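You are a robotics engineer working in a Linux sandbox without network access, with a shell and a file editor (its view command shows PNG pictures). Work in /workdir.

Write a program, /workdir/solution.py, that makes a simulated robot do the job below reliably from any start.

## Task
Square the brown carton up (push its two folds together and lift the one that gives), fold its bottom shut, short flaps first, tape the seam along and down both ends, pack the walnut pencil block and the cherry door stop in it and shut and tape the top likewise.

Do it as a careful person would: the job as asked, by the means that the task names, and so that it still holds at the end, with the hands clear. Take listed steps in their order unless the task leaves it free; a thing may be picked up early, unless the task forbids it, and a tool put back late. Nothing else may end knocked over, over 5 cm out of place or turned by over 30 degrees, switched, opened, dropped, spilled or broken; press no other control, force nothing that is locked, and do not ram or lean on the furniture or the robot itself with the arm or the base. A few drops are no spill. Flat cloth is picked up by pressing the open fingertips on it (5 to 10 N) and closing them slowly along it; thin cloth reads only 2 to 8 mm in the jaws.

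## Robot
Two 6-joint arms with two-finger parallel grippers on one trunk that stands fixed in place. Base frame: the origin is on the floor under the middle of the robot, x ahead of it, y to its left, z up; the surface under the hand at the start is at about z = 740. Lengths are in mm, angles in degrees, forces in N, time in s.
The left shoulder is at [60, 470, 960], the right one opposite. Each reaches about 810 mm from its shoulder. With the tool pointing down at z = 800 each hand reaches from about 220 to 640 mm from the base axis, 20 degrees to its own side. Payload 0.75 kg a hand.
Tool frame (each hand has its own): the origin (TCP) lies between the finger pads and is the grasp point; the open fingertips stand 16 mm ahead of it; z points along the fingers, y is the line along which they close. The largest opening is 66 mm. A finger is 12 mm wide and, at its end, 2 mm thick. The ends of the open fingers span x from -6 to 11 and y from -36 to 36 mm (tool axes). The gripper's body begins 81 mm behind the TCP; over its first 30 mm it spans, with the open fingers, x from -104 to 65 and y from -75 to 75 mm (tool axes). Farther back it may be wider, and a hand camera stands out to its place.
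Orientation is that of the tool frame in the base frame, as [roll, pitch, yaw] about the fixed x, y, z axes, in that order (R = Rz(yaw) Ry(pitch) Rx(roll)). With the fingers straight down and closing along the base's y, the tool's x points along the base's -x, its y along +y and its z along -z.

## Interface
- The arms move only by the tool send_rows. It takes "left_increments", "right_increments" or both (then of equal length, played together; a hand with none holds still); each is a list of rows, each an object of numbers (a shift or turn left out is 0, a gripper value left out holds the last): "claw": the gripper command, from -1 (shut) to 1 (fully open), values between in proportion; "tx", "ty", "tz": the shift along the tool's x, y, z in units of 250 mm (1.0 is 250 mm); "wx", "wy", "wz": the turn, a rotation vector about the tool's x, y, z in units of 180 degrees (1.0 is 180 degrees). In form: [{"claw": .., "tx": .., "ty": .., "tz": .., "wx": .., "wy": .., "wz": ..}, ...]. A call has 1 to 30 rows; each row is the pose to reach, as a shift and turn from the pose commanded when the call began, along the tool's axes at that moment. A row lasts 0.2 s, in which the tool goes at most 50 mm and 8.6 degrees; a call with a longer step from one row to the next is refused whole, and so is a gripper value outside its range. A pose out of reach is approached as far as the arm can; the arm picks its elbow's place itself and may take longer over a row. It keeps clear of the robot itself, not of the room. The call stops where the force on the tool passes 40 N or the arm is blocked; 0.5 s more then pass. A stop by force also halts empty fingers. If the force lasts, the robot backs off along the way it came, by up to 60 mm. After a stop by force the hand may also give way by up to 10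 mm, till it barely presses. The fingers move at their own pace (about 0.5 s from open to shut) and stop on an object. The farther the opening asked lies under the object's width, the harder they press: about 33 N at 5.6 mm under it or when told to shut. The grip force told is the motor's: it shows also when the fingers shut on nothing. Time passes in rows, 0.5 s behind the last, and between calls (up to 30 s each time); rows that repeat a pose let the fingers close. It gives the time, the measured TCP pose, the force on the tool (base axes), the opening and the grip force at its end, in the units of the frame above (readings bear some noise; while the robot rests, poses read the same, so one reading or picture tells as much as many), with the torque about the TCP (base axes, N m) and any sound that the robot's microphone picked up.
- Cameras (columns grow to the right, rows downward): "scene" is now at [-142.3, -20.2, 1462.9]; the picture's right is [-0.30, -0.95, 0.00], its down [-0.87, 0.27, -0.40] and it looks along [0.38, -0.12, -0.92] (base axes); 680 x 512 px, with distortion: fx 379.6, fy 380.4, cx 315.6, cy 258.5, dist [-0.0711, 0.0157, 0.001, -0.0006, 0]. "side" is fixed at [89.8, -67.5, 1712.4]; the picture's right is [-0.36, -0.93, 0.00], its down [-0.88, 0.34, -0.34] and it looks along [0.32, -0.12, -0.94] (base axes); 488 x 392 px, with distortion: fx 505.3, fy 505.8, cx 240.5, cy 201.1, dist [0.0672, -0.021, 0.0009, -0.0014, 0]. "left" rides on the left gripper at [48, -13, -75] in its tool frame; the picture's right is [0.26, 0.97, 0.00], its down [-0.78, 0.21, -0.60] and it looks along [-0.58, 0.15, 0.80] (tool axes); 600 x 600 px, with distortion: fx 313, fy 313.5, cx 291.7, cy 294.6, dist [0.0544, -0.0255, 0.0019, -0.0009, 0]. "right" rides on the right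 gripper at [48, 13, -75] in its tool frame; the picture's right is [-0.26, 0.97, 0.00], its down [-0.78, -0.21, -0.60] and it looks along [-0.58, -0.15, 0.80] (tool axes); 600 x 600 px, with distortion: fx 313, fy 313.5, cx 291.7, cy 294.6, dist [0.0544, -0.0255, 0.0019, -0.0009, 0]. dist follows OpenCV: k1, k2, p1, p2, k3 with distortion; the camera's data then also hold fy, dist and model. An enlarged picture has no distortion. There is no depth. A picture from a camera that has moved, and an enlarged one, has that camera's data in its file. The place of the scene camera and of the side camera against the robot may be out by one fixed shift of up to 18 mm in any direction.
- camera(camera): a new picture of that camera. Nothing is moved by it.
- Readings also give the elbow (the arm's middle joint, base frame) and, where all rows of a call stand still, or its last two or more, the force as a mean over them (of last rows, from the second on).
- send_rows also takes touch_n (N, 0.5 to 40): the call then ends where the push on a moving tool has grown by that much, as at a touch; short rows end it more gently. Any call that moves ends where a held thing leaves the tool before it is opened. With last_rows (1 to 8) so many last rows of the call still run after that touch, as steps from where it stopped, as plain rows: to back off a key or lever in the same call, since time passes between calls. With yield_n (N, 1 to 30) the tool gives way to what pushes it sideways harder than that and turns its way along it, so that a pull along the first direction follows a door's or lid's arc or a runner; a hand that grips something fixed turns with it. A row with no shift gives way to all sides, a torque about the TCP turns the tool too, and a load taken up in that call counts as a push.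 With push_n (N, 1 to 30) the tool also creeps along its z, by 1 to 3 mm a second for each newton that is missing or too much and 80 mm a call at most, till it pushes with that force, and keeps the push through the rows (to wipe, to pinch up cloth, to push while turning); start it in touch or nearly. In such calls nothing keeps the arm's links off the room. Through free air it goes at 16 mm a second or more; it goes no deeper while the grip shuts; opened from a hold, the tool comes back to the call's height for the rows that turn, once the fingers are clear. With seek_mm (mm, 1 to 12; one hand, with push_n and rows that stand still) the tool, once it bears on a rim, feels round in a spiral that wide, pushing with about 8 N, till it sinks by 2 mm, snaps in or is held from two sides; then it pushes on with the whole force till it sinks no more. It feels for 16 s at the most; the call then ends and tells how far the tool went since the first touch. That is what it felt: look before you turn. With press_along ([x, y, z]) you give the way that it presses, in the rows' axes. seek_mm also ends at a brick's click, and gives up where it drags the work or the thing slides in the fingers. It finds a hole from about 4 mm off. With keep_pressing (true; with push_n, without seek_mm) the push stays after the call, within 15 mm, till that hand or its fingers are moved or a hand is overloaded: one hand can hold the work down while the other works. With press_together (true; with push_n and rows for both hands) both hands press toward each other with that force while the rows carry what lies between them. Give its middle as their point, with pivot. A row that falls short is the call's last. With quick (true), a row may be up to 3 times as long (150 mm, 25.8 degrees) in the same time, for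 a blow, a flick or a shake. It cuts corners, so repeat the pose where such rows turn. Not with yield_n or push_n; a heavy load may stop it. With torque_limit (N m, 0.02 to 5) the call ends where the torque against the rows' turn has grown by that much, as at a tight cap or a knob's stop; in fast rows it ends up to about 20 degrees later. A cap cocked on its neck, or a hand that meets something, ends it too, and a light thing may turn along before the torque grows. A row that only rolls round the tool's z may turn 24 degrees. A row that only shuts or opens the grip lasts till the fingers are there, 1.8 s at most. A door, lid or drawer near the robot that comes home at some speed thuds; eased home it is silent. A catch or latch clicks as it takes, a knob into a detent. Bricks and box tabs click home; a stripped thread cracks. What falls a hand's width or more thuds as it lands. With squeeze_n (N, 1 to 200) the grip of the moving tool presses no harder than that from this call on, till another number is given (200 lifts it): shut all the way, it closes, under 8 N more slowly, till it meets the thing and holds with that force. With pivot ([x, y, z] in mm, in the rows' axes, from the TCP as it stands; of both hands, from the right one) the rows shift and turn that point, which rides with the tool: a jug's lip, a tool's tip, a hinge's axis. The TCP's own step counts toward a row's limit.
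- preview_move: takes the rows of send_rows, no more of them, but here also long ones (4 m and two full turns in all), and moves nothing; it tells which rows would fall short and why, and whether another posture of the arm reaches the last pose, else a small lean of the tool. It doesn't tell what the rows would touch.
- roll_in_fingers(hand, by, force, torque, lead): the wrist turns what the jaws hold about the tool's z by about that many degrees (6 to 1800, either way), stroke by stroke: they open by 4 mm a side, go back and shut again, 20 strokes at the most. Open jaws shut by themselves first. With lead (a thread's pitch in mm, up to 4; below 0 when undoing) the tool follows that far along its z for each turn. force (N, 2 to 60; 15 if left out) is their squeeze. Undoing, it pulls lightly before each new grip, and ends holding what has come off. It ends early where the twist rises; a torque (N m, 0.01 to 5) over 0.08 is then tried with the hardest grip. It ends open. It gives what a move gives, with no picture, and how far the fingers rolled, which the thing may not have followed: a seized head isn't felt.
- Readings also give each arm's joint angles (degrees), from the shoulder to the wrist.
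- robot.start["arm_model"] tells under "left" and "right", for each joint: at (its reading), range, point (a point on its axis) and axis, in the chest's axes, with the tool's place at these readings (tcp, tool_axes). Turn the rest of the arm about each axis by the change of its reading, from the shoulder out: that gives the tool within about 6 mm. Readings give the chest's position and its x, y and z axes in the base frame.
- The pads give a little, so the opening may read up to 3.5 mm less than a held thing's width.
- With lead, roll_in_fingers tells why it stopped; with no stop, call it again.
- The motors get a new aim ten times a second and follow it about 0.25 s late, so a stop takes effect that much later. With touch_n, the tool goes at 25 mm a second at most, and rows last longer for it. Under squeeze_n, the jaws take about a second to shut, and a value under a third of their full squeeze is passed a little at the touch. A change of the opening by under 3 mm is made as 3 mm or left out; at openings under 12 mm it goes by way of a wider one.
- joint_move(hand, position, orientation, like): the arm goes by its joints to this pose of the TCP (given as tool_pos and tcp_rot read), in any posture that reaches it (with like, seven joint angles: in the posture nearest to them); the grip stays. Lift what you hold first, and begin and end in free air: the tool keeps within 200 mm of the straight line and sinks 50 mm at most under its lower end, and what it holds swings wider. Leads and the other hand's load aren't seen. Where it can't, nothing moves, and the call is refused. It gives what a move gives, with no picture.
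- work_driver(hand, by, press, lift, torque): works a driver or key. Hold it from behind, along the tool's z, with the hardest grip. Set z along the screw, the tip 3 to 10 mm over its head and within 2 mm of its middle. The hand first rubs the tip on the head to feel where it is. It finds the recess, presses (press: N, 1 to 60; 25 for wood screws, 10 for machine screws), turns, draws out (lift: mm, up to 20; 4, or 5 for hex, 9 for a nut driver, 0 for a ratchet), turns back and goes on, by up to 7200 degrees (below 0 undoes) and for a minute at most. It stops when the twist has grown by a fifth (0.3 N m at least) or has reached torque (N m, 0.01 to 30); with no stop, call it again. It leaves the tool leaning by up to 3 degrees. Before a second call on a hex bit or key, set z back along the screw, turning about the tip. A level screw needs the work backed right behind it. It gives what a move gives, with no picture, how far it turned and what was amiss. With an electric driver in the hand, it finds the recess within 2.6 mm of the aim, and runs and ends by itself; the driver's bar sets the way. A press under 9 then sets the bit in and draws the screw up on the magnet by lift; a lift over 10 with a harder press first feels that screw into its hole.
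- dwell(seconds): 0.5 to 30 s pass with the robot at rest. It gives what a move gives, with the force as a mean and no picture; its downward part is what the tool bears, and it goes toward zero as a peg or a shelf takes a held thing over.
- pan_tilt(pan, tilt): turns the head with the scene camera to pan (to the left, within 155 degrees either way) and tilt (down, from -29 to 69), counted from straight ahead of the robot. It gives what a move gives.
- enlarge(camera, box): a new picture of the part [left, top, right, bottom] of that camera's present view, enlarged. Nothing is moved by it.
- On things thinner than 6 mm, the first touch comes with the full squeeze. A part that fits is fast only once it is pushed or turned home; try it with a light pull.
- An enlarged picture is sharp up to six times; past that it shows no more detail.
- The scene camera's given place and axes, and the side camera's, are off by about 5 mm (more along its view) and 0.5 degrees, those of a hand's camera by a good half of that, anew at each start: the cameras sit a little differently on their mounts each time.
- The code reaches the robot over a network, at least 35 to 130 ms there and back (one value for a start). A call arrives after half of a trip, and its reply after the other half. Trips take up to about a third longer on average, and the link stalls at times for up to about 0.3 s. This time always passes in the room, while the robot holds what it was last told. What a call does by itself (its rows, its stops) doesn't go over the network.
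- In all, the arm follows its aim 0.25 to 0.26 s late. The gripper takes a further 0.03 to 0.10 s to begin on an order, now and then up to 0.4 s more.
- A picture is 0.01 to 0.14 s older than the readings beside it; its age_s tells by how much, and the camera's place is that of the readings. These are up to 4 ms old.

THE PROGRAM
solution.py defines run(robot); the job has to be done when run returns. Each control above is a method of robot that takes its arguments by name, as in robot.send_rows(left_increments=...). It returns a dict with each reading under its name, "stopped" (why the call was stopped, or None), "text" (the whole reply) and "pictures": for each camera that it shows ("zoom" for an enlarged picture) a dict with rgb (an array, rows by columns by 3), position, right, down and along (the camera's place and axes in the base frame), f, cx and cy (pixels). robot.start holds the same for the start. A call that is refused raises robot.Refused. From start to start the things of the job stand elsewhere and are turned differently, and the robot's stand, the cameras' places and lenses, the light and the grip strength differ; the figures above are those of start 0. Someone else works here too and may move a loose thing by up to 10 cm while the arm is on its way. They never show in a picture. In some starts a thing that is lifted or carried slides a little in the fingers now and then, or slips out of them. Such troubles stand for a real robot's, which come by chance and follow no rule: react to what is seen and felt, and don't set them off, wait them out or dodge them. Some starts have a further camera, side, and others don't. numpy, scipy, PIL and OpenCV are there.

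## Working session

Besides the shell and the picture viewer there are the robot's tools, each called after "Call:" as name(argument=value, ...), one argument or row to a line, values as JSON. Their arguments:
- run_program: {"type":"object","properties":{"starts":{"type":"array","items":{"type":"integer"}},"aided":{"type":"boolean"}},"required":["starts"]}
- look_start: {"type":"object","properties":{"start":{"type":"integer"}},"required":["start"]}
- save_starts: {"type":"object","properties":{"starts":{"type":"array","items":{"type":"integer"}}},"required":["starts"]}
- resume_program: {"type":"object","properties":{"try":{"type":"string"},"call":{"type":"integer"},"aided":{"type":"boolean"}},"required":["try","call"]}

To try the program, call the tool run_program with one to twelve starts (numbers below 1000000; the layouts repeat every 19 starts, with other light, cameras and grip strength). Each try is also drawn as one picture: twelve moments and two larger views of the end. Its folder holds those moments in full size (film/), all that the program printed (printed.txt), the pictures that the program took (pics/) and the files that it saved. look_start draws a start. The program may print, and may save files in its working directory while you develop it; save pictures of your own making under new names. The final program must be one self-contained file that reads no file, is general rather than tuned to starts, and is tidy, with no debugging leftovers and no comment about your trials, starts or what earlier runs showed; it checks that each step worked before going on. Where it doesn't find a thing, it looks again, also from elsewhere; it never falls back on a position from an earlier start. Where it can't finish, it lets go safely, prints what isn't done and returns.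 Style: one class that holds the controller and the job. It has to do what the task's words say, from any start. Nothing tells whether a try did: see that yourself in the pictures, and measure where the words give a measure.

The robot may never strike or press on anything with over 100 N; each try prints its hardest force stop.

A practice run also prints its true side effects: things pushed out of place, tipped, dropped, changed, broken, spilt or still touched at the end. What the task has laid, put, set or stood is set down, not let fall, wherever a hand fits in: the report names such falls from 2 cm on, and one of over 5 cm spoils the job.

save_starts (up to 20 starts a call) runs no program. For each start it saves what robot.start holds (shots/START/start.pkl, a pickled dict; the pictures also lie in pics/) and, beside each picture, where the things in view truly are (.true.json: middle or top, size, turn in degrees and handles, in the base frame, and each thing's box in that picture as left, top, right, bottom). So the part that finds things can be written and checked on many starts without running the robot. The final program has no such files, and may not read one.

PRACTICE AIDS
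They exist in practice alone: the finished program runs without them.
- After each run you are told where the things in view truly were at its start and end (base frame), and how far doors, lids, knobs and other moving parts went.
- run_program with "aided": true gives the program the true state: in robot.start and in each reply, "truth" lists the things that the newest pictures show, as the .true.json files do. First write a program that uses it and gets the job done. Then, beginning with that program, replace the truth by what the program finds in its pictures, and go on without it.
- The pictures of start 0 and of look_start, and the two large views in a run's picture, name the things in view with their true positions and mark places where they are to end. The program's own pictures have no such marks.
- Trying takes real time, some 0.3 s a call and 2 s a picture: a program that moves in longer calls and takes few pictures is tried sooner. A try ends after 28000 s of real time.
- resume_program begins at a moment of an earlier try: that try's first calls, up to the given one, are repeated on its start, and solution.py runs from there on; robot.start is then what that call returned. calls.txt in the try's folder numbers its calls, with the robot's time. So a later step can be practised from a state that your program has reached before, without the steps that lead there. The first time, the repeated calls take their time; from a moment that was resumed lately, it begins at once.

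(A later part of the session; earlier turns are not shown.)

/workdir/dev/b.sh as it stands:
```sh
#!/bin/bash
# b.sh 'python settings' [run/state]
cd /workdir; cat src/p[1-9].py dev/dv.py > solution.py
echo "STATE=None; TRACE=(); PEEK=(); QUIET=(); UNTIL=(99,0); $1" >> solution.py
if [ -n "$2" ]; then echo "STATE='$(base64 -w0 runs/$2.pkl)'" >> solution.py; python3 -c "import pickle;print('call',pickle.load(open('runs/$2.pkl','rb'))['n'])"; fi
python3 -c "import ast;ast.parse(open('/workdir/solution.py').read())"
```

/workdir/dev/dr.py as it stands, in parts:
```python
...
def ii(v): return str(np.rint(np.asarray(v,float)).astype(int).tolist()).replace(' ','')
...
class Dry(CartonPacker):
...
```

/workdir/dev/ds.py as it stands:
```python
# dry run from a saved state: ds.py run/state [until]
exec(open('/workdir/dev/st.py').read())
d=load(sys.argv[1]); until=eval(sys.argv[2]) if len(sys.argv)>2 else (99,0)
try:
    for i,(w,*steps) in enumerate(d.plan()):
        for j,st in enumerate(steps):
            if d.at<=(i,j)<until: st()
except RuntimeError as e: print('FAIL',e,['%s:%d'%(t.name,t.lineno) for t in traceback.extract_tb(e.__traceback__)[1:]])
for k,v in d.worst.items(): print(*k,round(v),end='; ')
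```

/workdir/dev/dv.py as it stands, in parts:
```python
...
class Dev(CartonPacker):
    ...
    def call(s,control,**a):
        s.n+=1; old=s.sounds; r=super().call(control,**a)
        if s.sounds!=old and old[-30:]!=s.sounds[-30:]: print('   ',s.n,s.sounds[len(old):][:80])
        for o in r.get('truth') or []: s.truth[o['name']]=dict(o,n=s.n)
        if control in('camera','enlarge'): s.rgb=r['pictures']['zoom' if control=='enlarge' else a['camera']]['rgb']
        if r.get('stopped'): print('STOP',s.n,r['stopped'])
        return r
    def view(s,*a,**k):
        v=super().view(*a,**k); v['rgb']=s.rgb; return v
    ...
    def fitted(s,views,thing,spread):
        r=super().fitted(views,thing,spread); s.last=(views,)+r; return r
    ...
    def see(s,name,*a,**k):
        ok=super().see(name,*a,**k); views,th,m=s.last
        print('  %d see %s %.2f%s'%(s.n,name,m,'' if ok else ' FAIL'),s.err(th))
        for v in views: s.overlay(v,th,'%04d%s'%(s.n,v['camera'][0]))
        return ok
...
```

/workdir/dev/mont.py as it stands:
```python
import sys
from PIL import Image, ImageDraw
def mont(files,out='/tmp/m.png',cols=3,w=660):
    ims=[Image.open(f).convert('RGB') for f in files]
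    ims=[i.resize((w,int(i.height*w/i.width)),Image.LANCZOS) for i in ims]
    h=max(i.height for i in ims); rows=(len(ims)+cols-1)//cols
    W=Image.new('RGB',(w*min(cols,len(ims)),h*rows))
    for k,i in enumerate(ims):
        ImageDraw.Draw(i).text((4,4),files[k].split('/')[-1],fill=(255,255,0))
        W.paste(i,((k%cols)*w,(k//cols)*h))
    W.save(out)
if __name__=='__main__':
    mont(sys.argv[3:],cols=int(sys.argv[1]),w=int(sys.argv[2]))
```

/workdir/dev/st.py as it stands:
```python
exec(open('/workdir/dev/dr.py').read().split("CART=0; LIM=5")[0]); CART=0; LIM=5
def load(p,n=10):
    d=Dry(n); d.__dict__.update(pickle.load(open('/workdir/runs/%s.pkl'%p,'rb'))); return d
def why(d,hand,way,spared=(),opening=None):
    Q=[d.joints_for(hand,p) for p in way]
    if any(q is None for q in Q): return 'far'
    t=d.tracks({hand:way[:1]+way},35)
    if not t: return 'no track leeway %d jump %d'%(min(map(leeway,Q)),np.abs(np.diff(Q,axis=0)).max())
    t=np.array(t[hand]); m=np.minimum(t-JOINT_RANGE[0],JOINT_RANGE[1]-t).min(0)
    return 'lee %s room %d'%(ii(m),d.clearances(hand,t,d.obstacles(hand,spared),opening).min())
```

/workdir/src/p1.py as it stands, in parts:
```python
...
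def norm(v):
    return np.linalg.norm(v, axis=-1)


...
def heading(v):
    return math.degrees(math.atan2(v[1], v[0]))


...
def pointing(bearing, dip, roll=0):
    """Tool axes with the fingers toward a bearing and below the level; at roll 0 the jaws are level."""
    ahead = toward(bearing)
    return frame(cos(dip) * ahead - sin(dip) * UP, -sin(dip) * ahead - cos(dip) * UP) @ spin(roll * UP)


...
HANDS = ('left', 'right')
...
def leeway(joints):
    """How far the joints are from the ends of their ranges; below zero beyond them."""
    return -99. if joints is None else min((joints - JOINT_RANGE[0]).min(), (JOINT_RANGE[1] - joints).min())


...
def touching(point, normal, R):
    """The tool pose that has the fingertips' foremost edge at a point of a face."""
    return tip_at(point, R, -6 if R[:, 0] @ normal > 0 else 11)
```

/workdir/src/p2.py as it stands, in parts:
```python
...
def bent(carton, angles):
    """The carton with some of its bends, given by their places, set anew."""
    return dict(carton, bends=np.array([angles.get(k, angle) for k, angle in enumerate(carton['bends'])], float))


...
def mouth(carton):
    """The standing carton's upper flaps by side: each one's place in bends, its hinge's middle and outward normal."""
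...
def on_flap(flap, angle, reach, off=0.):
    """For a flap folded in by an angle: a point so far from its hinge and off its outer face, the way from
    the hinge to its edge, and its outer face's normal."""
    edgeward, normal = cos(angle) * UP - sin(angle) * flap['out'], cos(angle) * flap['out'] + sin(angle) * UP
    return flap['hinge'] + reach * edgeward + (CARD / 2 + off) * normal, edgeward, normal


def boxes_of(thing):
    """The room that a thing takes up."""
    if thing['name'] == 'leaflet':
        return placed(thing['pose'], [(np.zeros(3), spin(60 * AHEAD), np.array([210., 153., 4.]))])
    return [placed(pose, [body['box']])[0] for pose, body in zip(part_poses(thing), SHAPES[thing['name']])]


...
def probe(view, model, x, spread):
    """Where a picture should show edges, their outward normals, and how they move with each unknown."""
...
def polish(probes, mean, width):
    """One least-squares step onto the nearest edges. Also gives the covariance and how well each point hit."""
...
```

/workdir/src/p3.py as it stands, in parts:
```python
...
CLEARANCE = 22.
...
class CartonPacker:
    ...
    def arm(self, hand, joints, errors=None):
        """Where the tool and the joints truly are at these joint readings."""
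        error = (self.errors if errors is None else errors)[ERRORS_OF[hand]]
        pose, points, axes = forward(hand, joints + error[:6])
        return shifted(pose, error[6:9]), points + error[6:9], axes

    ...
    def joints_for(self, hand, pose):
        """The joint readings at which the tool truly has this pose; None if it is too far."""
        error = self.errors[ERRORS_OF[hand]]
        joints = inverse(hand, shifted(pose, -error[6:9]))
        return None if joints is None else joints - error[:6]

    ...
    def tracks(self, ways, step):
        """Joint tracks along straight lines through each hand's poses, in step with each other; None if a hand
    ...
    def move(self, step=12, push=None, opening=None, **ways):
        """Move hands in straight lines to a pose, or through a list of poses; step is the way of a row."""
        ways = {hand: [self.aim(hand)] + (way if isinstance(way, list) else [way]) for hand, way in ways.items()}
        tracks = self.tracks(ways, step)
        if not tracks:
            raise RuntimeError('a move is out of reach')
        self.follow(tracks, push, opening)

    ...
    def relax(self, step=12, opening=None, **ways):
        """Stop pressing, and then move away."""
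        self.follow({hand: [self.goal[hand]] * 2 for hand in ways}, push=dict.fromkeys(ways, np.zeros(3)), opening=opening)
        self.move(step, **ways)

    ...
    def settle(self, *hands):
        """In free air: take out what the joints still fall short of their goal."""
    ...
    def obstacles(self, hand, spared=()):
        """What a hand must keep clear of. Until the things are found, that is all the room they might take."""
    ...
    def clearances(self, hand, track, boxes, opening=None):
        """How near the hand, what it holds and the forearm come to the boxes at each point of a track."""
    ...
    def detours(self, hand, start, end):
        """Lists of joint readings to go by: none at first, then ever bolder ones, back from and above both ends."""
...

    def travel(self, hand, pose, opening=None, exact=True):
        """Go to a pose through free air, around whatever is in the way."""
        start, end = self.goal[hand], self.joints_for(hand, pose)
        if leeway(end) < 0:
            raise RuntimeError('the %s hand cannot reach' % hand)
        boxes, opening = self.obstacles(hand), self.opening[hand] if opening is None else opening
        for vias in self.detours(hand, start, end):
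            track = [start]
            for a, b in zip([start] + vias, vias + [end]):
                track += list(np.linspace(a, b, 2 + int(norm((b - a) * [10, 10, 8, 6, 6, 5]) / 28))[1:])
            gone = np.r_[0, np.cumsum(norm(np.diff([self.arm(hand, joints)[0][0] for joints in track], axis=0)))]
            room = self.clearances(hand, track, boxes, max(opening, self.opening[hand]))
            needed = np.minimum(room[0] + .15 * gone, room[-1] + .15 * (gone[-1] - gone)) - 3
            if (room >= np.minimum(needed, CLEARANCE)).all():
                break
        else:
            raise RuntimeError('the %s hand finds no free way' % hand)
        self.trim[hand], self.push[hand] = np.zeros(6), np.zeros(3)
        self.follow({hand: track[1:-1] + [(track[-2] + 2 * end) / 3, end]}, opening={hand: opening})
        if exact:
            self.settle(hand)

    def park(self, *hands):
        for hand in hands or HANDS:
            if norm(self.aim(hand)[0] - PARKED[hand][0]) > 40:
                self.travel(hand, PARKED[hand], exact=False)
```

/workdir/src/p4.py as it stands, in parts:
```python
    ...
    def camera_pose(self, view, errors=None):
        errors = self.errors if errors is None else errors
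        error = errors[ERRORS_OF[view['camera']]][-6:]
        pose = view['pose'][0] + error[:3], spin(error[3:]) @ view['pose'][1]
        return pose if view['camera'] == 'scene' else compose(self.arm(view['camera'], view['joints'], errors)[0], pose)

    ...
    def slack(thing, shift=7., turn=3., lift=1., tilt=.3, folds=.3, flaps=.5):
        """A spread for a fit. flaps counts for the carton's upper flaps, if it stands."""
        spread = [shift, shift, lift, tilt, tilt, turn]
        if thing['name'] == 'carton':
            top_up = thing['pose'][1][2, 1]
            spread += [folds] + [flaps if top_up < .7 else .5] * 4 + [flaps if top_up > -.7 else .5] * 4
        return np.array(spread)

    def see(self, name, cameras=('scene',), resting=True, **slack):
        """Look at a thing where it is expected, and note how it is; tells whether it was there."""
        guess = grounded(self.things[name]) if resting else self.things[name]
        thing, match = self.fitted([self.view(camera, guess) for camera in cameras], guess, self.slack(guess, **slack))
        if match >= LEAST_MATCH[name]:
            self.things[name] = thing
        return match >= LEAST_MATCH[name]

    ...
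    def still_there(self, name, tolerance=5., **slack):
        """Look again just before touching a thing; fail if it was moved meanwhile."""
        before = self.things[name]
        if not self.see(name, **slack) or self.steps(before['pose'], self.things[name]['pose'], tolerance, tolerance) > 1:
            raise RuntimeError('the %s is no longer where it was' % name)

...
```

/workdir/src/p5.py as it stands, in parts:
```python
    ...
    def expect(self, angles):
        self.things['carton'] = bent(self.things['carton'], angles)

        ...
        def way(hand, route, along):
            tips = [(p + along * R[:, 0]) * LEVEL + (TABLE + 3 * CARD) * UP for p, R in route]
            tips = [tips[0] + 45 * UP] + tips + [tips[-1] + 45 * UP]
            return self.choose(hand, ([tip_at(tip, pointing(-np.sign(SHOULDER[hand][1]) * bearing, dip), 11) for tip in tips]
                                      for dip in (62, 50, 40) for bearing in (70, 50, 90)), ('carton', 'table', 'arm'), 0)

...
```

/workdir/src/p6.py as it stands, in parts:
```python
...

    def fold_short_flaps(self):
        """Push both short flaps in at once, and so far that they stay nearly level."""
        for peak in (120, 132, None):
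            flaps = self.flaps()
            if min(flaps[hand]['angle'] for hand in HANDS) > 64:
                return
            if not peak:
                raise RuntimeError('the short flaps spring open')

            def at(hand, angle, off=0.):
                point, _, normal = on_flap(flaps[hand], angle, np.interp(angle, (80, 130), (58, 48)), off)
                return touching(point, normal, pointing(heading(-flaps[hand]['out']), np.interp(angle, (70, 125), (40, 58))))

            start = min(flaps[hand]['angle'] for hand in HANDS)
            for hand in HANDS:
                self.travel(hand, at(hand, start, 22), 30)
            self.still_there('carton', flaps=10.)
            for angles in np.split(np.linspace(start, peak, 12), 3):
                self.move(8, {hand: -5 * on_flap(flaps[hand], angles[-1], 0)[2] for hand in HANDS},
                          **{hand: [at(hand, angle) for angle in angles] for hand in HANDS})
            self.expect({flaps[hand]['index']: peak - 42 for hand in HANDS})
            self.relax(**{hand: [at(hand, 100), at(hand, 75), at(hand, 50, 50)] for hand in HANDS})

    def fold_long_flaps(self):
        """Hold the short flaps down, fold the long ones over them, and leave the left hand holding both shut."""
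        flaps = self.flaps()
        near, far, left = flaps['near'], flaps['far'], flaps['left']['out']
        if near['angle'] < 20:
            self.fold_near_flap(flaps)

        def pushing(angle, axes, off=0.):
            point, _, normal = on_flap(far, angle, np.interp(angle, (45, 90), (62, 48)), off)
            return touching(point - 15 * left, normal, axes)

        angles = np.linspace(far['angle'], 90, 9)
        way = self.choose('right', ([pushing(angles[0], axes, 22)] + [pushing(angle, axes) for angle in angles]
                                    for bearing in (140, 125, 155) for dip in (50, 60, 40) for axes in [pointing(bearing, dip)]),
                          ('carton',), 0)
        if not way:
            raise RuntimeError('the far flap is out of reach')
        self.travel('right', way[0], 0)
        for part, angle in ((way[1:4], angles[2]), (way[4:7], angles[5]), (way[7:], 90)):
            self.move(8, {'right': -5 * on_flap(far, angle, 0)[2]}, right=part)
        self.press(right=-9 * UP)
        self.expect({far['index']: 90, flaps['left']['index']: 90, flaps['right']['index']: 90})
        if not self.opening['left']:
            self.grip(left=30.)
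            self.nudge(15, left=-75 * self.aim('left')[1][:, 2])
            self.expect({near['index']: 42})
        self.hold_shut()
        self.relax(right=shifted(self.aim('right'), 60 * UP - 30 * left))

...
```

```bash
cd /workdir; df -h . | tail -1; du -sh runs; python3 - <<'E'
s=open('src/p6.py').read()
a=s.index("    def fold_short_flaps(self):"); b=s.index("    def fold_long_flaps(self):")
s=s[:a]+'''    def fold_short_flaps(self):
        """Push both short flaps in at once, and hold them so far down that they stay level."""
        for attempt in range(5):
            flaps = self.flaps()
            start = min(flaps[hand]['angle'] for hand in HANDS)
            if start > 85 - 2 * attempt:
                return

            def at(hand, angle, off=0.):
                point, _, normal = on_flap(flaps[hand], angle, np.interp(angle, (30, 60, 110), (58, 48, 36)), off)
                return touching(point, normal, pointing(heading(-flaps[hand]['out']), np.interp(angle, (100, 135), (42, 57))))

            for hand in HANDS:
                self.travel(hand, at(hand, start, 22), 20)
            self.still_there('carton', flaps=10.)
            for angles in np.split(np.linspace(start, 134, 15), 3):
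                self.move(8, {hand: -6 * on_flap(flaps[hand], angles[-1], 0)[2] for hand in HANDS},
                          **{hand: [at(hand, angle) for angle in angles] for hand in HANDS})
            self.call('dwell', seconds=4)
            self.expect({flaps[hand]['index']: 88 for hand in HANDS})
            self.relax(**{hand: [at(hand, 110), at(hand, 85), at(hand, 60), at(hand, 20, 45)] for hand in HANDS})
        raise RuntimeError('the short flaps spring open')

'''+s[b:]
open('src/p6.py','w').write(s)
s=open('src/p4.py').read()
s=s.replace('''        thing, match = self.fitted([self.view(camera, guess) for camera in cameras], guess, self.slack(guess, **slack))
''','''        views = [self.view(camera, guess) for camera in cameras]
        thing, match = self.fitted(views, guess, self.slack(guess, **slack))
        if slack.get('flaps', 0) > 5 and abs(thing['pose'][1][2, 1]) > .7 and match > .25:
            thing, match = self.fitted(views, self.flaps_swept(views, thing), self.slack(thing, 1., .5, .5, .1, .5, 1.5))
''')
s=s.replace('''    def see(self, name''','''    def flaps_swept(self, views, carton):
        """Try each upper flap through its whole range; their edges are too faint to guide the fit of the whole."""
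        def merit(guess):
            probes = [probe(view, lambda x, v: (guess, self.camera_pose(v)), np.zeros(1), np.zeros((1, 1))) for view in views]
            return sum((polish([p], np.zeros(1), 1.5)[2] - .4).sum() for p in probes if p)

        for side in ('near', 'far', 'left', 'right'):
            flap = mouth(carton)[side]
            best = max(np.arange(-24, 126 if side in HANDS else 94, 3.), key=lambda angle: merit(bent(carton, {flap['index']: angle}))
                       - abs(angle - flap['angle']) / 25)
            carton = bent(carton, {flap['index']: best})
        return carton

    def see(self, name''')
open('src/p4.py','w').write(s)
s=open('dev/dv.py').read()
s=s.replace('''        ok=super().see(name,*a,**k); views,th,m=s.last
''','''        guess=s.things[name]; ok=super().see(name,*a,**k); views,th,m=s.last
        if KEEP and (k.get('flaps',0)>5 or not ok): pickle.dump(dict(views=[dict(v,log=None) for v in views],guess=guess,k=k,errors=s.errors,true=s.angles()),open('k%04d.pkl'%s.n,'wb'))
''')
open('dev/dv.py','w').write(s)
E
sed -i 's/STATE=None; /STATE=None; KEEP=1; /' dev/b.sh
python3 dev/ds.py 065_start10/s_6_1 '(8,0)'; dev/b.sh "TRACE=('fold_short_flaps','fold_long_flaps'); PEEK=('fold_near_flap','fold_long_flaps','hold_shut','fold_short_flaps'); UNTIL=(7,1)" 065_start10/s_6_1
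```

```text
/dev/vda        252G  3.1G   79G   4% /
1.2G	runs
call 264
```

Call:
resume_program(
  try="065_start10",
  call=264,
  aided=true,
)

```text
start 10: the program ran to its end; ended at 657 s after 98 calls; force stops 0; side effects: order front bottom is still touched; picture: runs/066_start10/film.png
truly, at the start (base frame, mm): brown carton middle [396.0, -148.0, 742.0], turned -96.0 degrees; walnut pencil block middle [483.0, 112.0, 759.0], turned 60.0 degrees; brown carton inside top [351.0, -143.0, 818.0], turned -96.0 degrees; cherry door stop middle [347.0, 109.0, 757.0], turned 14.0 degrees; brown carton back wall middle [381.0, -297.0, 751.0], turned to 178.0 degrees (shut 90.0, open 0.0); brown carton left wall middle [399.0, -118.0, 748.0], turned to 2.0 degrees (shut 90.0, open 0.0); brown carton left bottom flap middle [314.0, -109.0, 748.0], turned to 0.0 degrees (shut 90.0, open 0.0); brown carton back bottom flap middle [293.0, -288.0, 751.0], turned to 0.0 degrees (shut 90.0, open 0.0); brown carton front bottom flap middle [307.0, -139.0, 742.0], turned to 0.0 degrees (shut 90.0, open 0.0); brown carton back top flap middle [469.0, -306.0, 751.0], turned to 0.0 degrees (shut 90.0, open 0.0); brown carton left top flap middle [483.0, -126.0, 748.0], turned to 0.0 degrees (shut 90.0, open 0.0); brown carton front top flap middle [484.0, -156.0, 742.0], turned to 0.0 degrees (shut 90.0, open 0.0); carton leaflet middle [714.0, -190.0, 873.0], turned -99.0 degrees; red tape gun middle [428.0, -499.0, 769.0], turned -1.0 degrees; blue buffing cloth middle [601.0, 355.0, 758.0], its own corners [[492.0, 326.0, 741.0], [600.0, 352.0, 741.0], [721.0, 422.0, 741.0], [624.0, 291.0, 741.0]], 26% lying open
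truly, at the end (base frame, mm): brown carton middle [303.0, -144.0, 866.0], turned -98.0 degrees; walnut pencil block middle [483.0, 112.0, 759.0], turned 60.0 degrees; brown carton inside top [379.0, -155.0, 911.0], turned -98.0 degrees; cherry door stop middle [347.0, 109.0, 757.0], turned 14.0 degrees; brown carton left bottom flap middle [389.0, -87.0, 913.0], turned to 90.0 degrees (shut 90.0, open 0.0); brown carton right bottom flap middle [369.0, -223.0, 913.0], turned to 90.0 degrees (shut 90.0, open 0.0); brown carton left wall middle [394.0, -49.0, 866.0], turned to 89.8 degrees (shut 90.0, open 0.0); brown carton back bottom flap middle [479.0, -170.0, 947.0], turned to -38.4 degrees (shut 90.0, open 0.0); brown carton front bottom flap middle [341.0, -149.0, 917.0], turned to 90.3 degrees (shut 90.0, open 0.0); brown carton back wall middle [455.0, -166.0, 866.0], turned to 90.2 degrees (shut 90.0, open 0.0); brown carton right wall middle [364.0, -261.0, 866.0], turned to 89.8 degrees (shut 90.0, open 0.0); brown carton left top flap middle [394.0, -49.0, 781.0], turned to 0.0 degrees (shut 90.0, open 0.0); brown carton back top flap middle [452.0, -166.0, 778.0], turned to 4.4 degrees (shut 90.0, open 0.0); brown carton right top flap middle [364.0, -261.0, 782.0], turned to -0.0 degrees (shut 90.0, open 0.0); brown carton front top flap middle [305.0, -144.0, 778.0], turned to 2.6 degrees (shut 90.0, open 0.0); carton leaflet middle [714.0, -190.0, 873.0], turned -99.0 degrees
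truly, parts that move: brown carton back wall turns from 90 (shut) to 0 (open) degrees: 178 at the start, 88.3 to 178 on the way, 90.2 at the end; brown carton left wall turns from 90 (shut) to 0 (open) degrees: 2 at the start, 2 to 91.7 on the way, 89.8 at the end; brown carton left bottom flap turns from 90 (shut) to 0 (open) degrees: 0 at the start, 0 to 137 on the way, 90 at the end; brown carton back bottom flap turns from 90 (shut) to 0 (open) degrees: 0 at the start, -67.9 to 0 on the way, -38.4 at the end; brown carton front bottom flap turns from 90 (shut) to 0 (open) degrees: 0 at the start, -2.4 to 90.3 on the way, 90.3 at the end; brown carton back top flap turns from 90 (shut) to 0 (open) degrees: 0 at the start, -15 to 5.6 on the way, 4.4 at the end; brown carton left top flap turns from 90 (shut) to 0 (open) degrees: 0 at the start, 0 to 0 on the way, 0 at the end; brown carton front top flap turns from 90 (shut) to 0 (open) degrees: 0 at the start, 0 to 3.4 on the way, 2.6 at the end
1,3,1,0,0] true [87,-2,-1,83,83,2,1,0,0] err [7,1,1] [9,1,0]
== 7_0 fold_long_flaps call 300 t 574 cpu 11
  301 see carton 0.80 at [398,-150,866] yaw -91 bends [87,-2,-2,81,81,3,1,0,0] true [87,-2,-1,83,83,2,1,0,0] err [7,1,1] [8,1,0]
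  311 see carton 0.79 at [398,-150,866] yaw -91 bends [87,-3,-3,81,81,3,1,0,0] true [87,-2,-1,83,83,2,1,0,0] err [7,1,1] [8,1,0]
    313 fold_near_flap:13 R[423,-152,901] o[-2,-2,-4] F[0,0,4] w66 [87,-2,-1,100,100,2,1,0,0]
    315 fold_near_flap:15 L[326,-72,959] o[0,1,2] F[-2,2,0] w46 [87,-2,-1,101,101,2,1,0,0]
    317 fold_near_flap:16 L[328,-74,960] o[2,-1,2] F[0,1,0] w2 [88,-1,-1,101,101,1,1,0,0]
    319 fold_near_flap:17 L[370,-75,932] o[4,-1,5] F[-4,3,2] w3 [88,70,-1,102,102,1,0,0,0]
    321 fold_near_flap:18 R[423,-152,900] o[-2,-2,-5] F[-2,-2,1] w65 [88,70,-1,102,101,1,0,0,0]
    323 fold_near_flap:18 R[433,-151,1024] o[0,0,0] F[-4,-4,-2] w65 [88,70,-1,89,88,1,0,0,0]
    325 fold_near_flap:19 L[364,-75,942] o[3,0,4] F[5,-5,0] w2 [88,55,-1,88,86,2,0,0,0]
    332 fold_long_flaps:19 R[444,-175,956] o[-12,-1,-16] F[6,2,1] w0 [89,54,-26,88,86,1,0,0,0]
    334 fold_long_flaps:19 R[411,-167,940] o[-10,-5,-19] F[5,3,-1] w0 [89,54,-25,88,86,1,0,0,0]
    336 fold_long_flaps:19 R[418,-169,915] o[-2,-7,-11] F[4,2,11] w0 [91,54,-41,87,88,1,-6,0,0]
    338 fold_long_flaps:20 R[418,-170,912] o[-2,-7,-13] F[5,2,12] w0 [91,54,-44,87,88,1,-7,0,0]
    340 fold_long_flaps:20 R[416,-171,899] o[-4,-8,-13] F[3,1,16] w0 [91,54,-56,87,98,1,-7,0,0]
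    342 fold_long_flaps:20 R[419,-170,896] o[-1,-8,-3] F[1,-3,25] w0 [90,54,-61,87,100,1,-5,0,0]
    344 fold_long_flaps:20 R[420,-170,896] o[0,-8,0] F[0,-3,26] w0 [90,54,-61,87,100,1,-5,0,0]
    346 fold_long_flaps:23 L[359,-78,947] o[-2,-3,8] F[4,-4,-1] w29 [90,41,-61,86,102,1,-5,0,0]
    348 fold_long_flaps:24 L[399,-13,962] o[2,-1,4] F[4,-4,-2] w29 [89,38,-61,87,104,1,-6,0,0]
  349 see carton 0.60 at [382,-153,866] yaw -98 bends [89,54,57,96,108,3,1,0,0] true [89,38,-61,87,104,1,-6,0,0] err [3,1,-7] [5,1,-7]
    354 hold_shut:12 L[392,-79,934] o[-2,-1,6] F[-1,-1,8] w65 [90,76,-68,89,102,2,6,0,0]
    356 hold_shut:13 L[392,-73,924] o[-2,4,-4] F[3,-3,24] w65 [90,90,-68,90,102,2,6,0,0]
    358 hold_shut:13 L[393,-73,924] o[-1,5,0] F[-1,0,23] w65 [90,90,-68,90,102,2,6,0,0]
    360 fold_long_flaps:27 R[419,-169,893] o[-1,-7,-3] F[-2,-3,16] w0 [90,90,-68,90,100,2,5,0,0]
    362 fold_long_flaps:27 R[412,-197,942] o[-5,-5,-14] F[1,0,-2] w0 [90,90,-38,90,90,3,4,0,0]
== 7_1 take_gun call 362 t 657 cpu 19
```

```bash
cd /workdir; R=runs/066_start10; sed -n '1,20p' $R/printed.txt | cut -c1-190; python3 dev/mont.py 3 640 $R/p0325.jpg $R/p0332.jpg $R/p0334.jpg
```

```text
== 6_1 fold_short_flaps call 264 t 510 cpu 0
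  265 see carton 0.82 at [395,-152,866] yaw -90 bends [84,-3,0,24,24,1,1,0,0] true [84,-1,-2,24,25,1,0,0,0] err [9,0,1] [10,1,0]
  271 see carton 0.82 at [395,-151,866] yaw -90 bends [84,-3,-2,23,24,2,1,0,0] true [84,-1,-2,24,25,1,0,0,0] err [8,0,0] [9,1,-1]
    273 fold_short_flaps:16 L[398,-84,946] o[7,8,-5] F[-3,10,4] w20 R[401,-220,946] o[2,-9,-5] F[-2,-8,5] w19 [85,-2,-2,53,53,0,3,0,0]
    275 fold_short_flaps:16 L[392,-88,915] o[0,4,-5] F[1,-2,5] w20 R[395,-213,916] o[-3,-1,-3] F[0,1,6] w19 [87,-2,-1,98,99,3,0,0,0]
    277 fold_short_flaps:16 L[395,-77,893] o[2,4,-3] F[-3,0,2] w19 R[396,-223,894] o[-1,0,-1] F[-3,4,5] w19 [87,-2,-1,137,137,2,1,0,0]
    280 fold_short_flaps:20 L[391,-83,897] o[-2,-2,1] F[0,-1,2] w20 R[397,-220,895] o[-1,2,0] F[-3,1,1] w19 [87,-2,-1,126,132,2,1,0,0]
    282 fold_short_flaps:20 L[401,-17,980] o[0,0,0] F[3,-4,-2] w20 R[389,-286,976] o[-1,0,-2] F[3,1,0] w19 [87,-2,-1,80,80,2,1,0,0]
  283 see carton 0.81 at [399,-150,866] yaw -91 bends [87,-2,-1,81,80,2,1,0,0] true [87,-2,-1,80,80,2,1,0,0] err [8,1,1] [10,1,0]
  288 see carton 0.83 at [399,-150,866] yaw -91 bends [87,-2,-2,80,81,2,1,0,0] true [87,-2,-1,80,80,2,1,0,0] err [8,1,1] [9,0,0]
    290 fold_short_flaps:16 L[397,-86,911] o[-2,4,-9] F[0,-1,3] w20 R[395,-212,913] o[-4,-2,-7] F[1,1,3] w19 [87,-2,-1,106,103,2,1,0,0]
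    292 fold_short_flaps:16 L[399,-80,901] o[0,4,-6] F[-4,2,3] w20 R[397,-219,902] o[-1,-4,-5] F[-2,1,3] w19 [87,-2,-1,124,122,2,1,0,0]
    294 fold_short_flaps:16 L[400,-76,893] o[1,3,-3] F[-3,-1,1] w19 R[397,-222,893] o[-1,-2,-3] F[-1,3,4] w19 [87,-2,-1,137,137,2,1,0,0]
    297 fold_short_flaps:20 L[394,-81,896] o[-5,-2,0] F[-2,2,2] w20 R[397,-218,895] o[-1,3,-1] F[-1,1,2] w19 [87,-2,-1,128,130,2,1,0,0]
    299 fold_short_flaps:20 L[406,-14,981] o[1,1,1] F[4,-3,0] w20 R[392,-285,978] o[-1,-1,-2] F[3,0,0] w19 [87,-2,-1,83,83,2,1,0,0]
  300 see carton 0.80 at [398,-150,866] yaw -91 bends [87,-3,-2,81,81,3,1,0,0] true [87,-2,-1,83,83,2,1,0,0] err [7,1,1] [9,1,0]
== 7_0 fold_long_flaps call 300 t 574 cpu 11
  301 see carton 0.80 at [398,-150,866] yaw -91 bends [87,-2,-2,81,81,3,1,0,0] true [87,-2,-1,83,83,2,1,0,0] err [7,1,1] [8,1,0]
  311 see carton 0.79 at [398,-150,866] yaw -91 bends [87,-3,-3,81,81,3,1,0,0] true [87,-2,-1,83,83,2,1,0,0] err [7,1,1] [8,1,0]
    313 fold_near_flap:13 R[423,-152,901] o[-2,-2,-4] F[0,0,4] w66 [87,-2,-1,100,100,2,1,0,0]
```

View /tmp/m.png

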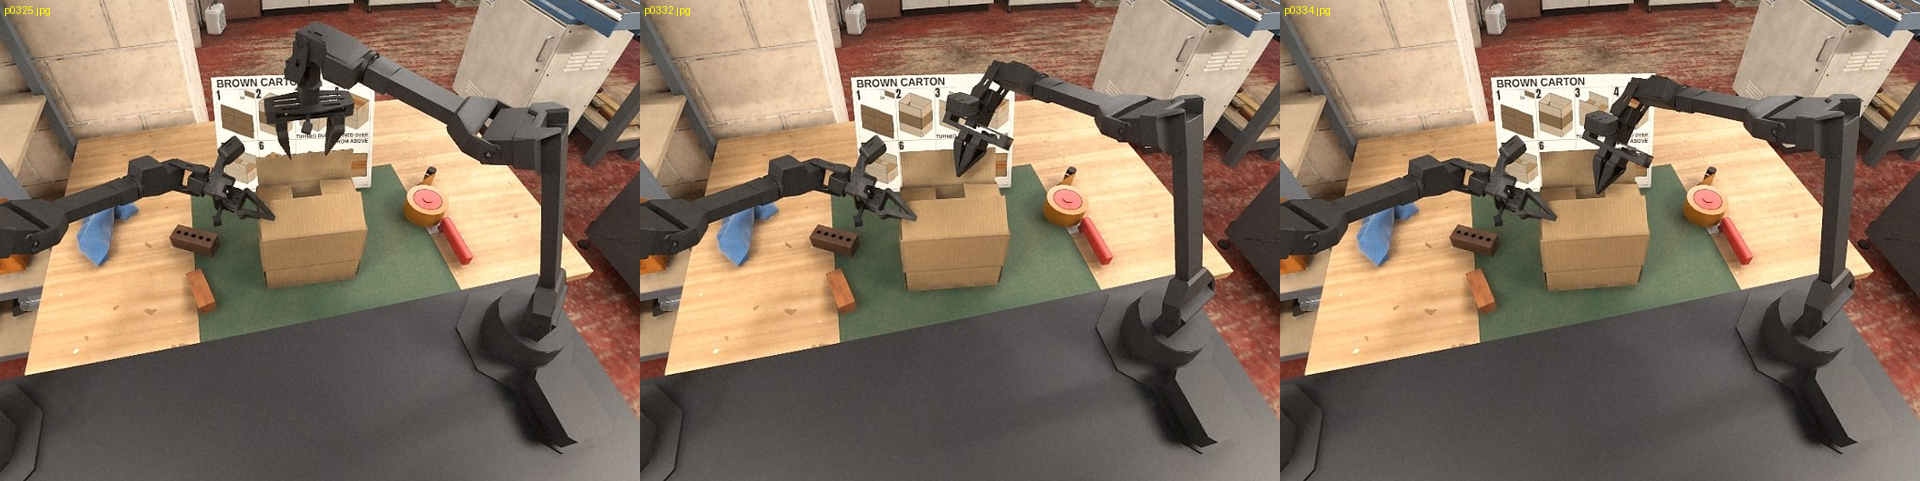

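```bash
cd /workdir; sed -n '325,333p' runs/066_start10/calls.txt; cat > dev/r3.py <<'E'
exec(open('/workdir/dev/st.py').read())
d=load('066_start10/s_7_0')
old=Dry.follow
def follow(s,tracks,push=None,opening=None):
    f=sys._getframe(1).f_code.co_name
    if 'right' in tracks and s.things['carton']['bends'][1]>50 and s.things['carton']['bends'][2]<50:
        for q in tracks['right']:
            p,R=s.arm('right',q)[0]; print(f,ii(p+16*R[:,2]),ii(R[:,2]*100),ii(q),round(s.clearances('right',[q],[boxes_of(s.things['carton'])[5]])[0]))
    old(s,tracks,push,opening)
Dry.follow=follow
d.fold_long_flaps()
E
python3 dev/r3.py | head -40; ls runs/066_start10/film
```

```text
325 615.2 s camera
326 622.1 s send_rows
327 623.6 s send_rows
328 624.4 s send_rows
329 625.2 s send_rows
330 626.0 s send_rows
331 628.0 s send_rows
332 628.1 s camera
333 630.1 s send_rows
travel [430,-155,1040] [0,0,-100] [39,28,51,2,105,43] 57
travel [426,-160,1056] [0,0,-100] [39,27,49,2,108,43] 60
travel [422,-165,1072] [0,0,-100] [39,27,47,2,110,43] 60
travel [424,-164,1069] [-2,2,-100] [38,27,46,3,111,38] 60
travel [427,-163,1066] [-4,3,-100] [38,28,45,5,111,33] 60
travel [429,-162,1064] [-5,5,-100] [37,29,45,6,111,29] 60
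travel [432,-161,1061] [-7,7,-100] [36,30,44,8,111,24] 60
travel [435,-160,1059] [-9,8,-99] [35,31,43,9,111,20] 60
travel [437,-160,1056] [-11,10,-99] [35,31,42,11,112,15] 58
travel [440,-159,1054] [-12,12,-99] [34,32,42,12,112,10] 54
travel [443,-159,1052] [-14,14,-98] [33,33,41,14,112,6] 50
travel [446,-158,1050] [-15,15,-98] [32,34,40,15,112,1] 47
travel [448,-158,1048] [-17,17,-97] [32,34,39,16,112,-4] 45
travel [451,-158,1046] [-18,19,-96] [31,35,39,18,112,-8] 42
travel [454,-158,1044] [-20,21,-96] [30,36,38,19,113,-13] 38
travel [457,-158,1042] [-21,23,-95] [30,37,37,21,113,-17] 36
travel [460,-158,1040] [-22,25,-94] [29,38,36,22,113,-22] 34
travel [463,-158,1039] [-24,27,-93] [28,38,36,24,113,-27] 34
travel [466,-159,1037] [-25,28,-93] [27,39,35,25,113,-31] 33
travel [469,-159,1036] [-26,30,-92] [27,40,34,27,114,-36] 33
travel [472,-160,1034] [-27,32,-91] [26,41,33,28,114,-40] 34
travel [475,-160,1033] [-28,34,-90] [25,42,32,29,114,-45] 35
travel [478,-161,1032] [-29,36,-89] [25,42,32,31,114,-50] 37
travel [481,-162,1030] [-30,38,-87] [24,43,31,32,114,-54] 40
travel [484,-163,1029] [-31,40,-86] [23,44,30,34,114,-59] 42
travel [487,-164,1028] [-32,42,-85] [22,45,29,35,115,-63] 42
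travel [490,-166,1027] [-33,44,-84] [22,46,29,37,115,-68] 38
travel [493,-167,1026] [-34,45,-82] [21,46,28,38,115,-73] 34
travel [496,-169,1025] [-35,47,-81] [20,47,27,40,115,-77] 31
travel [499,-171,1025] [-36,49,-80] [19,48,26,41,115,-82] 28
travel [502,-172,1024] [-36,51,-78] [19,49,26,42,115,-86] 25
travel [505,-174,1023] [-37,53,-77] [18,50,25,44,116,-91] 22
travel [505,-174,1017] [-37,53,-76] [18,49,28,44,114,-92] 16
travel [506,-173,1010] [-37,53,-76] [18,48,30,43,113,-94] 9
travel [506,-173,1003] [-37,53,-76] [18,47,33,43,111,-95] 2
travel [505,-173,996] [-37,53,-76] [18,47,36,42,110,-96] -1
travel [504,-174,989] [-37,53,-76] [18,46,38,42,108,-98] -1
travel [503,-174,982] [-37,53,-76] [18,45,41,42,107,-99] -1
travel [502,-175,977] [-37,53,-77] [18,45,43,41,106,-100] -2
travel [502,-175,974] [-37,53,-77] [18,45,44,41,105,-100] -1
00_462s.png
01_537s.png
02_546s.png
03_564s.png
04_575s.png
05_605s.png
06_615s.png
07_632s.png
08_636s.png
09_641s.png
10_654s.png
11_657s.png
```

```bash
cd /workdir; python3 - <<'E'
s=open('src/p3.py').read()
a=s.index("    def travel(self"); b=s.index("    def park(self")
s=s[:a]+'''    def is_free(self, hand, stops, boxes, opening, step):
        """The joint track through these readings if it keeps clear, else None. Near its ends less room will do."""
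        track = stops[:1]
        for a, b in zip(stops, stops[1:]):
            track += list(np.linspace(a, b, 3 + int(norm((b - a) * [10, 10, 8, 6, 6, 5]) / step))[1:])
        gone = np.r_[0, np.cumsum(norm(np.diff([self.arm(hand, joints)[0][0] for joints in track], axis=0)))]
        room = self.clearances(hand, track, boxes, opening)
        needed = np.minimum(max(room[0], 0) + .15 * gone, max(room[-1], 0) + .15 * (gone[-1] - gone)) - 3
        return track if (room >= np.minimum(needed, CLEARANCE))[1:-1].all() else None

    def travel(self, hand, pose, opening=None, exact=True):
        """Go to a pose through free air, around whatever is in the way."""
        start, end = self.goal[hand], self.joints_for(hand, pose)
        if leeway(end) < 0:
            raise RuntimeError('the %s hand cannot reach' % hand)
        boxes, opening = self.obstacles(hand), self.opening[hand] if opening is None else opening
        for vias in self.detours(hand, start, end):
            track = self.is_free(hand, [start] + vias + [end], boxes, opening, 28)
            if track and self.is_free(hand, [start] + vias + [end], boxes, opening, 7):
                break
        else:
            raise RuntimeError('the %s hand finds no free way' % hand)
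        self.trim[hand], self.push[hand] = np.zeros(6), np.zeros(3)
        closing = [start] * 2 * (opening < self.opening[hand] - 10)
        self.follow({hand: closing + track[1:-1] + [(track[-2] + 2 * end) / 3, end]}, opening={hand: opening})
        if exact:
            self.settle(hand)

'''+s[b:]
s=s.replace("def is_free(","def free_track(").replace("self.is_free(","self.free_track(")
open('src/p3.py','w').write(s)
E
python3 dev/ds.py 066_start10/s_7_0; dev/b.sh "TRACE=('fold_long_flaps','take_gun','tape_half','put_gun_back'); QUIET=('fold_near_flap',); PEEK=('fold_long_flaps','hold_shut','tape_half','put_gun_back'); UNTIL=(8,0)" 066_start10/s_7_0
```

```text
fold_long_flaps:17 r joint 2; put_gun_back:8 r joint 2; roll_over:27 l things 2; roll_over:29 l things 2; swivel:29 l joint 4; swivel:29 l pitch 4; swivel:31 l things 7; swivel:26 r joint 4; swivel:27 r joint 5; call 300
```

Call:
resume_program(
  try="066_start10",
  call=300,
  aided=true,
)

```text
start 10: the program ran to its end; ended at 684 s after 68 calls; force stops 0; side effects: order left bottom is still touched; order front bottom is still touched; order gun is still touched; picture: runs/067_start10/film.png
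truly, at the start (base frame, mm): brown carton middle [396.0, -148.0, 742.0], turned -96.0 degrees; walnut pencil block middle [483.0, 112.0, 759.0], turned 60.0 degrees; brown carton inside top [351.0, -143.0, 818.0], turned -96.0 degrees; cherry door stop middle [347.0, 109.0, 757.0], turned 14.0 degrees; brown carton back wall middle [381.0, -297.0, 751.0], turned to 178.0 degrees (shut 90.0, open 0.0); brown carton left wall middle [399.0, -118.0, 748.0], turned to 2.0 degrees (shut 90.0, open 0.0); brown carton left bottom flap middle [314.0, -109.0, 748.0], turned to 0.0 degrees (shut 90.0, open 0.0); brown carton back bottom flap middle [293.0, -288.0, 751.0], turned to 0.0 degrees (shut 90.0, open 0.0); brown carton front bottom flap middle [307.0, -139.0, 742.0], turned to 0.0 degrees (shut 90.0, open 0.0); brown carton back top flap middle [469.0, -306.0, 751.0], turned to 0.0 degrees (shut 90.0, open 0.0); brown carton left top flap middle [483.0, -126.0, 748.0], turned to 0.0 degrees (shut 90.0, open 0.0); brown carton front top flap middle [484.0, -156.0, 742.0], turned to 0.0 degrees (shut 90.0, open 0.0); carton leaflet middle [714.0, -190.0, 873.0], turned -99.0 degrees; red tape gun middle [428.0, -499.0, 769.0], turned -1.0 degrees; blue buffing cloth middle [601.0, 355.0, 758.0], its own corners [[492.0, 326.0, 741.0], [600.0, 352.0, 741.0], [721.0, 422.0, 741.0], [624.0, 291.0, 741.0]], 26% lying open
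truly, at the end (base frame, mm): brown carton middle [258.0, -126.0, 866.0], turned -107.0 degrees; walnut pencil block middle [483.0, 112.0, 759.0], turned 60.0 degrees; brown carton inside top [332.0, -148.0, 911.0], turned -107.0 degrees; cherry door stop middle [347.0, 109.0, 757.0], turned 14.0 degrees; brown carton left bottom flap middle [350.0, -85.0, 912.0], turned to 90.9 degrees (shut 90.0, open 0.0); brown carton left wall middle [363.0, -49.0, 866.0], turned to 87.6 degrees (shut 90.0, open 0.0); brown carton front bottom flap middle [295.0, -137.0, 916.0], turned to 90.4 degrees (shut 90.0, open 0.0); brown carton back bottom flap middle [400.0, -176.0, 955.0], turned to 4.4 degrees (shut 90.0, open 0.0); red tape gun middle [396.0, -503.0, 955.0], turned -3.0 degrees; brown carton back wall middle [403.0, -177.0, 866.0], turned to 92.4 degrees (shut 90.0, open 0.0); brown carton left top flap middle [363.0, -49.0, 781.0], turned to 0.0 degrees (shut 90.0, open 0.0); brown carton right bottom flap middle [312.0, -217.0, 913.0], turned to 90.3 degrees (shut 90.0, open 0.0); brown carton front top flap middle [264.0, -128.0, 777.0], turned to 8.7 degrees (shut 90.0, open 0.0); brown carton right wall middle [299.0, -253.0, 866.0], turned to 87.6 degrees (shut 90.0, open 0.0); brown carton right top flap middle [300.0, -254.0, 781.0], turned to -0.0 degrees (shut 90.0, open 0.0); carton leaflet middle [714.0, -190.0, 873.0], turned -99.0 degrees
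truly, parts that move: brown carton back wall turns from 90 (shut) to 0 (open) degrees: 178 at the start, 87.8 to 178 on the way, 92.4 at the end; brown carton left wall turns from 90 (shut) to 0 (open) degrees: 2 at the start, 2 to 92.2 on the way, 87.6 at the end; brown carton left bottom flap turns from 90 (shut) to 0 (open) degrees: 0 at the start, 0 to 137 on the way, 90.9 at the end; brown carton back bottom flap turns from 90 (shut) to 0 (open) degrees: 0 at the start, -2.3 to 16.4 on the way, 4.4 at the end; brown carton front bottom flap turns from 90 (shut) to 0 (open) degrees: 0 at the start, -2.3 to 90.4 on the way, 90.4 at the end; brown carton back top flap turns from 90 (shut) to 0 (open) degrees: 0 at the start, -3.6 to 2.8 on the way, -2.6 at the end; brown carton left top flap turns from 90 (shut) to 0 (open) degrees: 0 at the start, 0 to 0 on the way, 0 at the end; brown carton front top flap turns from 90 (shut) to 0 (open) degrees: 0 at the start, 0 to 8.7 on the way, 8.7 at the end
_0 fold_long_flaps call 300 t 574 cpu 1
  301 see carton 0.81 at [398,-150,866] yaw -91 bends [87,-2,-2,81,81,3,1,0,0] true [87,-2,-1,83,83,2,1,0,0] err [7,1,0] [8,1,0]
  311 see carton 0.80 at [398,-150,866] yaw -91 bends [87,-2,-3,81,81,3,1,0,0] true [87,-2,-1,83,83,2,1,0,0] err [7,1,1] [8,1,0]
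    325 fold_long_flaps:19 R[456,-178,971] o[0,-4,-1] F[9,0,3] w0 [90,54,8,88,87,2,0,0,0]
    327 fold_long_flaps:19 R[432,-176,959] o[11,-14,0] F[11,-1,4] w0 [92,56,16,86,89,2,-1,0,0]
    329 fold_long_flaps:19 R[434,-176,923] o[13,-13,-2] F[8,-2,4] w0 [92,56,7,86,89,2,-2,0,0]
    331 fold_long_flaps:20 R[432,-178,917] o[12,-16,-8] F[6,-2,4] w0 [92,56,5,86,89,2,-3,0,0]
    333 fold_long_flaps:20 R[432,-179,917] o[12,-16,-1] F[5,-5,15] w0 [92,56,5,86,89,2,-3,0,0]
    335 fold_long_flaps:23 L[350,-80,944] o[-11,-5,6] F[1,-2,-1] w30 [91,49,4,86,88,2,-1,0,0]
    337 fold_long_flaps:24 L[398,-13,962] o[0,-2,4] F[4,-2,-2] w29 [88,38,4,88,85,2,-2,0,0]
  338 see carton 0.15 FAIL at [393,-154,866] yaw -95 bends [86,42,90,89,90,3,1,0,0] true [88,38,4,88,85,2,-2,0,0] err [31,4,0] [70,-4,0]
  340 see carton 0.74 at [351,-153,866] yaw -106 bends [88,51,3,87,81,3,1,0,0] true [88,38,4,88,85,2,-2,0,0] err [7,1,0] [8,1,0]
    345 hold_shut:12 L[373,-79,930] o[-2,0,2] F[0,0,8] w66 [88,83,4,90,89,2,-3,0,0]
    347 hold_shut:13 L[373,-77,923] o[-1,3,-5] F[2,-2,22] w66 [88,90,4,90,90,2,-3,0,0]
    349 hold_shut:13 L[373,-77,924] o[-1,3,1] F[2,-1,24] w66 [88,90,4,90,90,2,-3,0,0]
    351 fold_long_flaps:27 R[428,-175,916] o[8,-13,-1] F[-1,-7,9] w0 [88,90,3,90,90,3,-4,0,0]
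    353 fold_long_flaps:27 R[418,-193,977] o[0,0,0] F[1,0,-2] w0 [88,90,3,90,90,7,-2,0,0]
== 7_1 take_gun call 353 t 659 cpu 9
  354 see tape gun 0.63 at [441,-499,766] yaw 0
  360 see tape gun 0.62 at [441,-499,766] yaw 0 err [13,0,-3] 0 tilt 0/0
    361 pick:4 R[356,-517,749] o[0,0,1] F[0,0,2] w56 
    362 pick:6 R[355,-516,748] o[-1,0,0] F[-2,0,5] w21 
    363 take_gun:8 R[599,-557,1049] o[-3,-7,-8] F[1,0,-6] w21 
    365 take_gun:14 R[486,-552,851] o[-7,-4,-8] F[4,-1,-3] w21 
== 7_2 tape_half call 366 t 681 cpu 10
  367 see carton 0.61 at [347,-154,867] yaw -107 bends [88,90,11,91,90,3,1,0,0] true [88,90,4,91,90,9,-3,0,0] err [15,-3,1] [16,-3,1]
Traceback (most recent call last):
  File "solution.py", line 1623, in go
    try: step()
         ~~~~^^
  File "solution.py", line 1507, in tape_half
    raise RuntimeError('the long flaps are not shut')
RuntimeError: the long flaps are not shut

[88,90,4,91,90,9,?,0,0]
```

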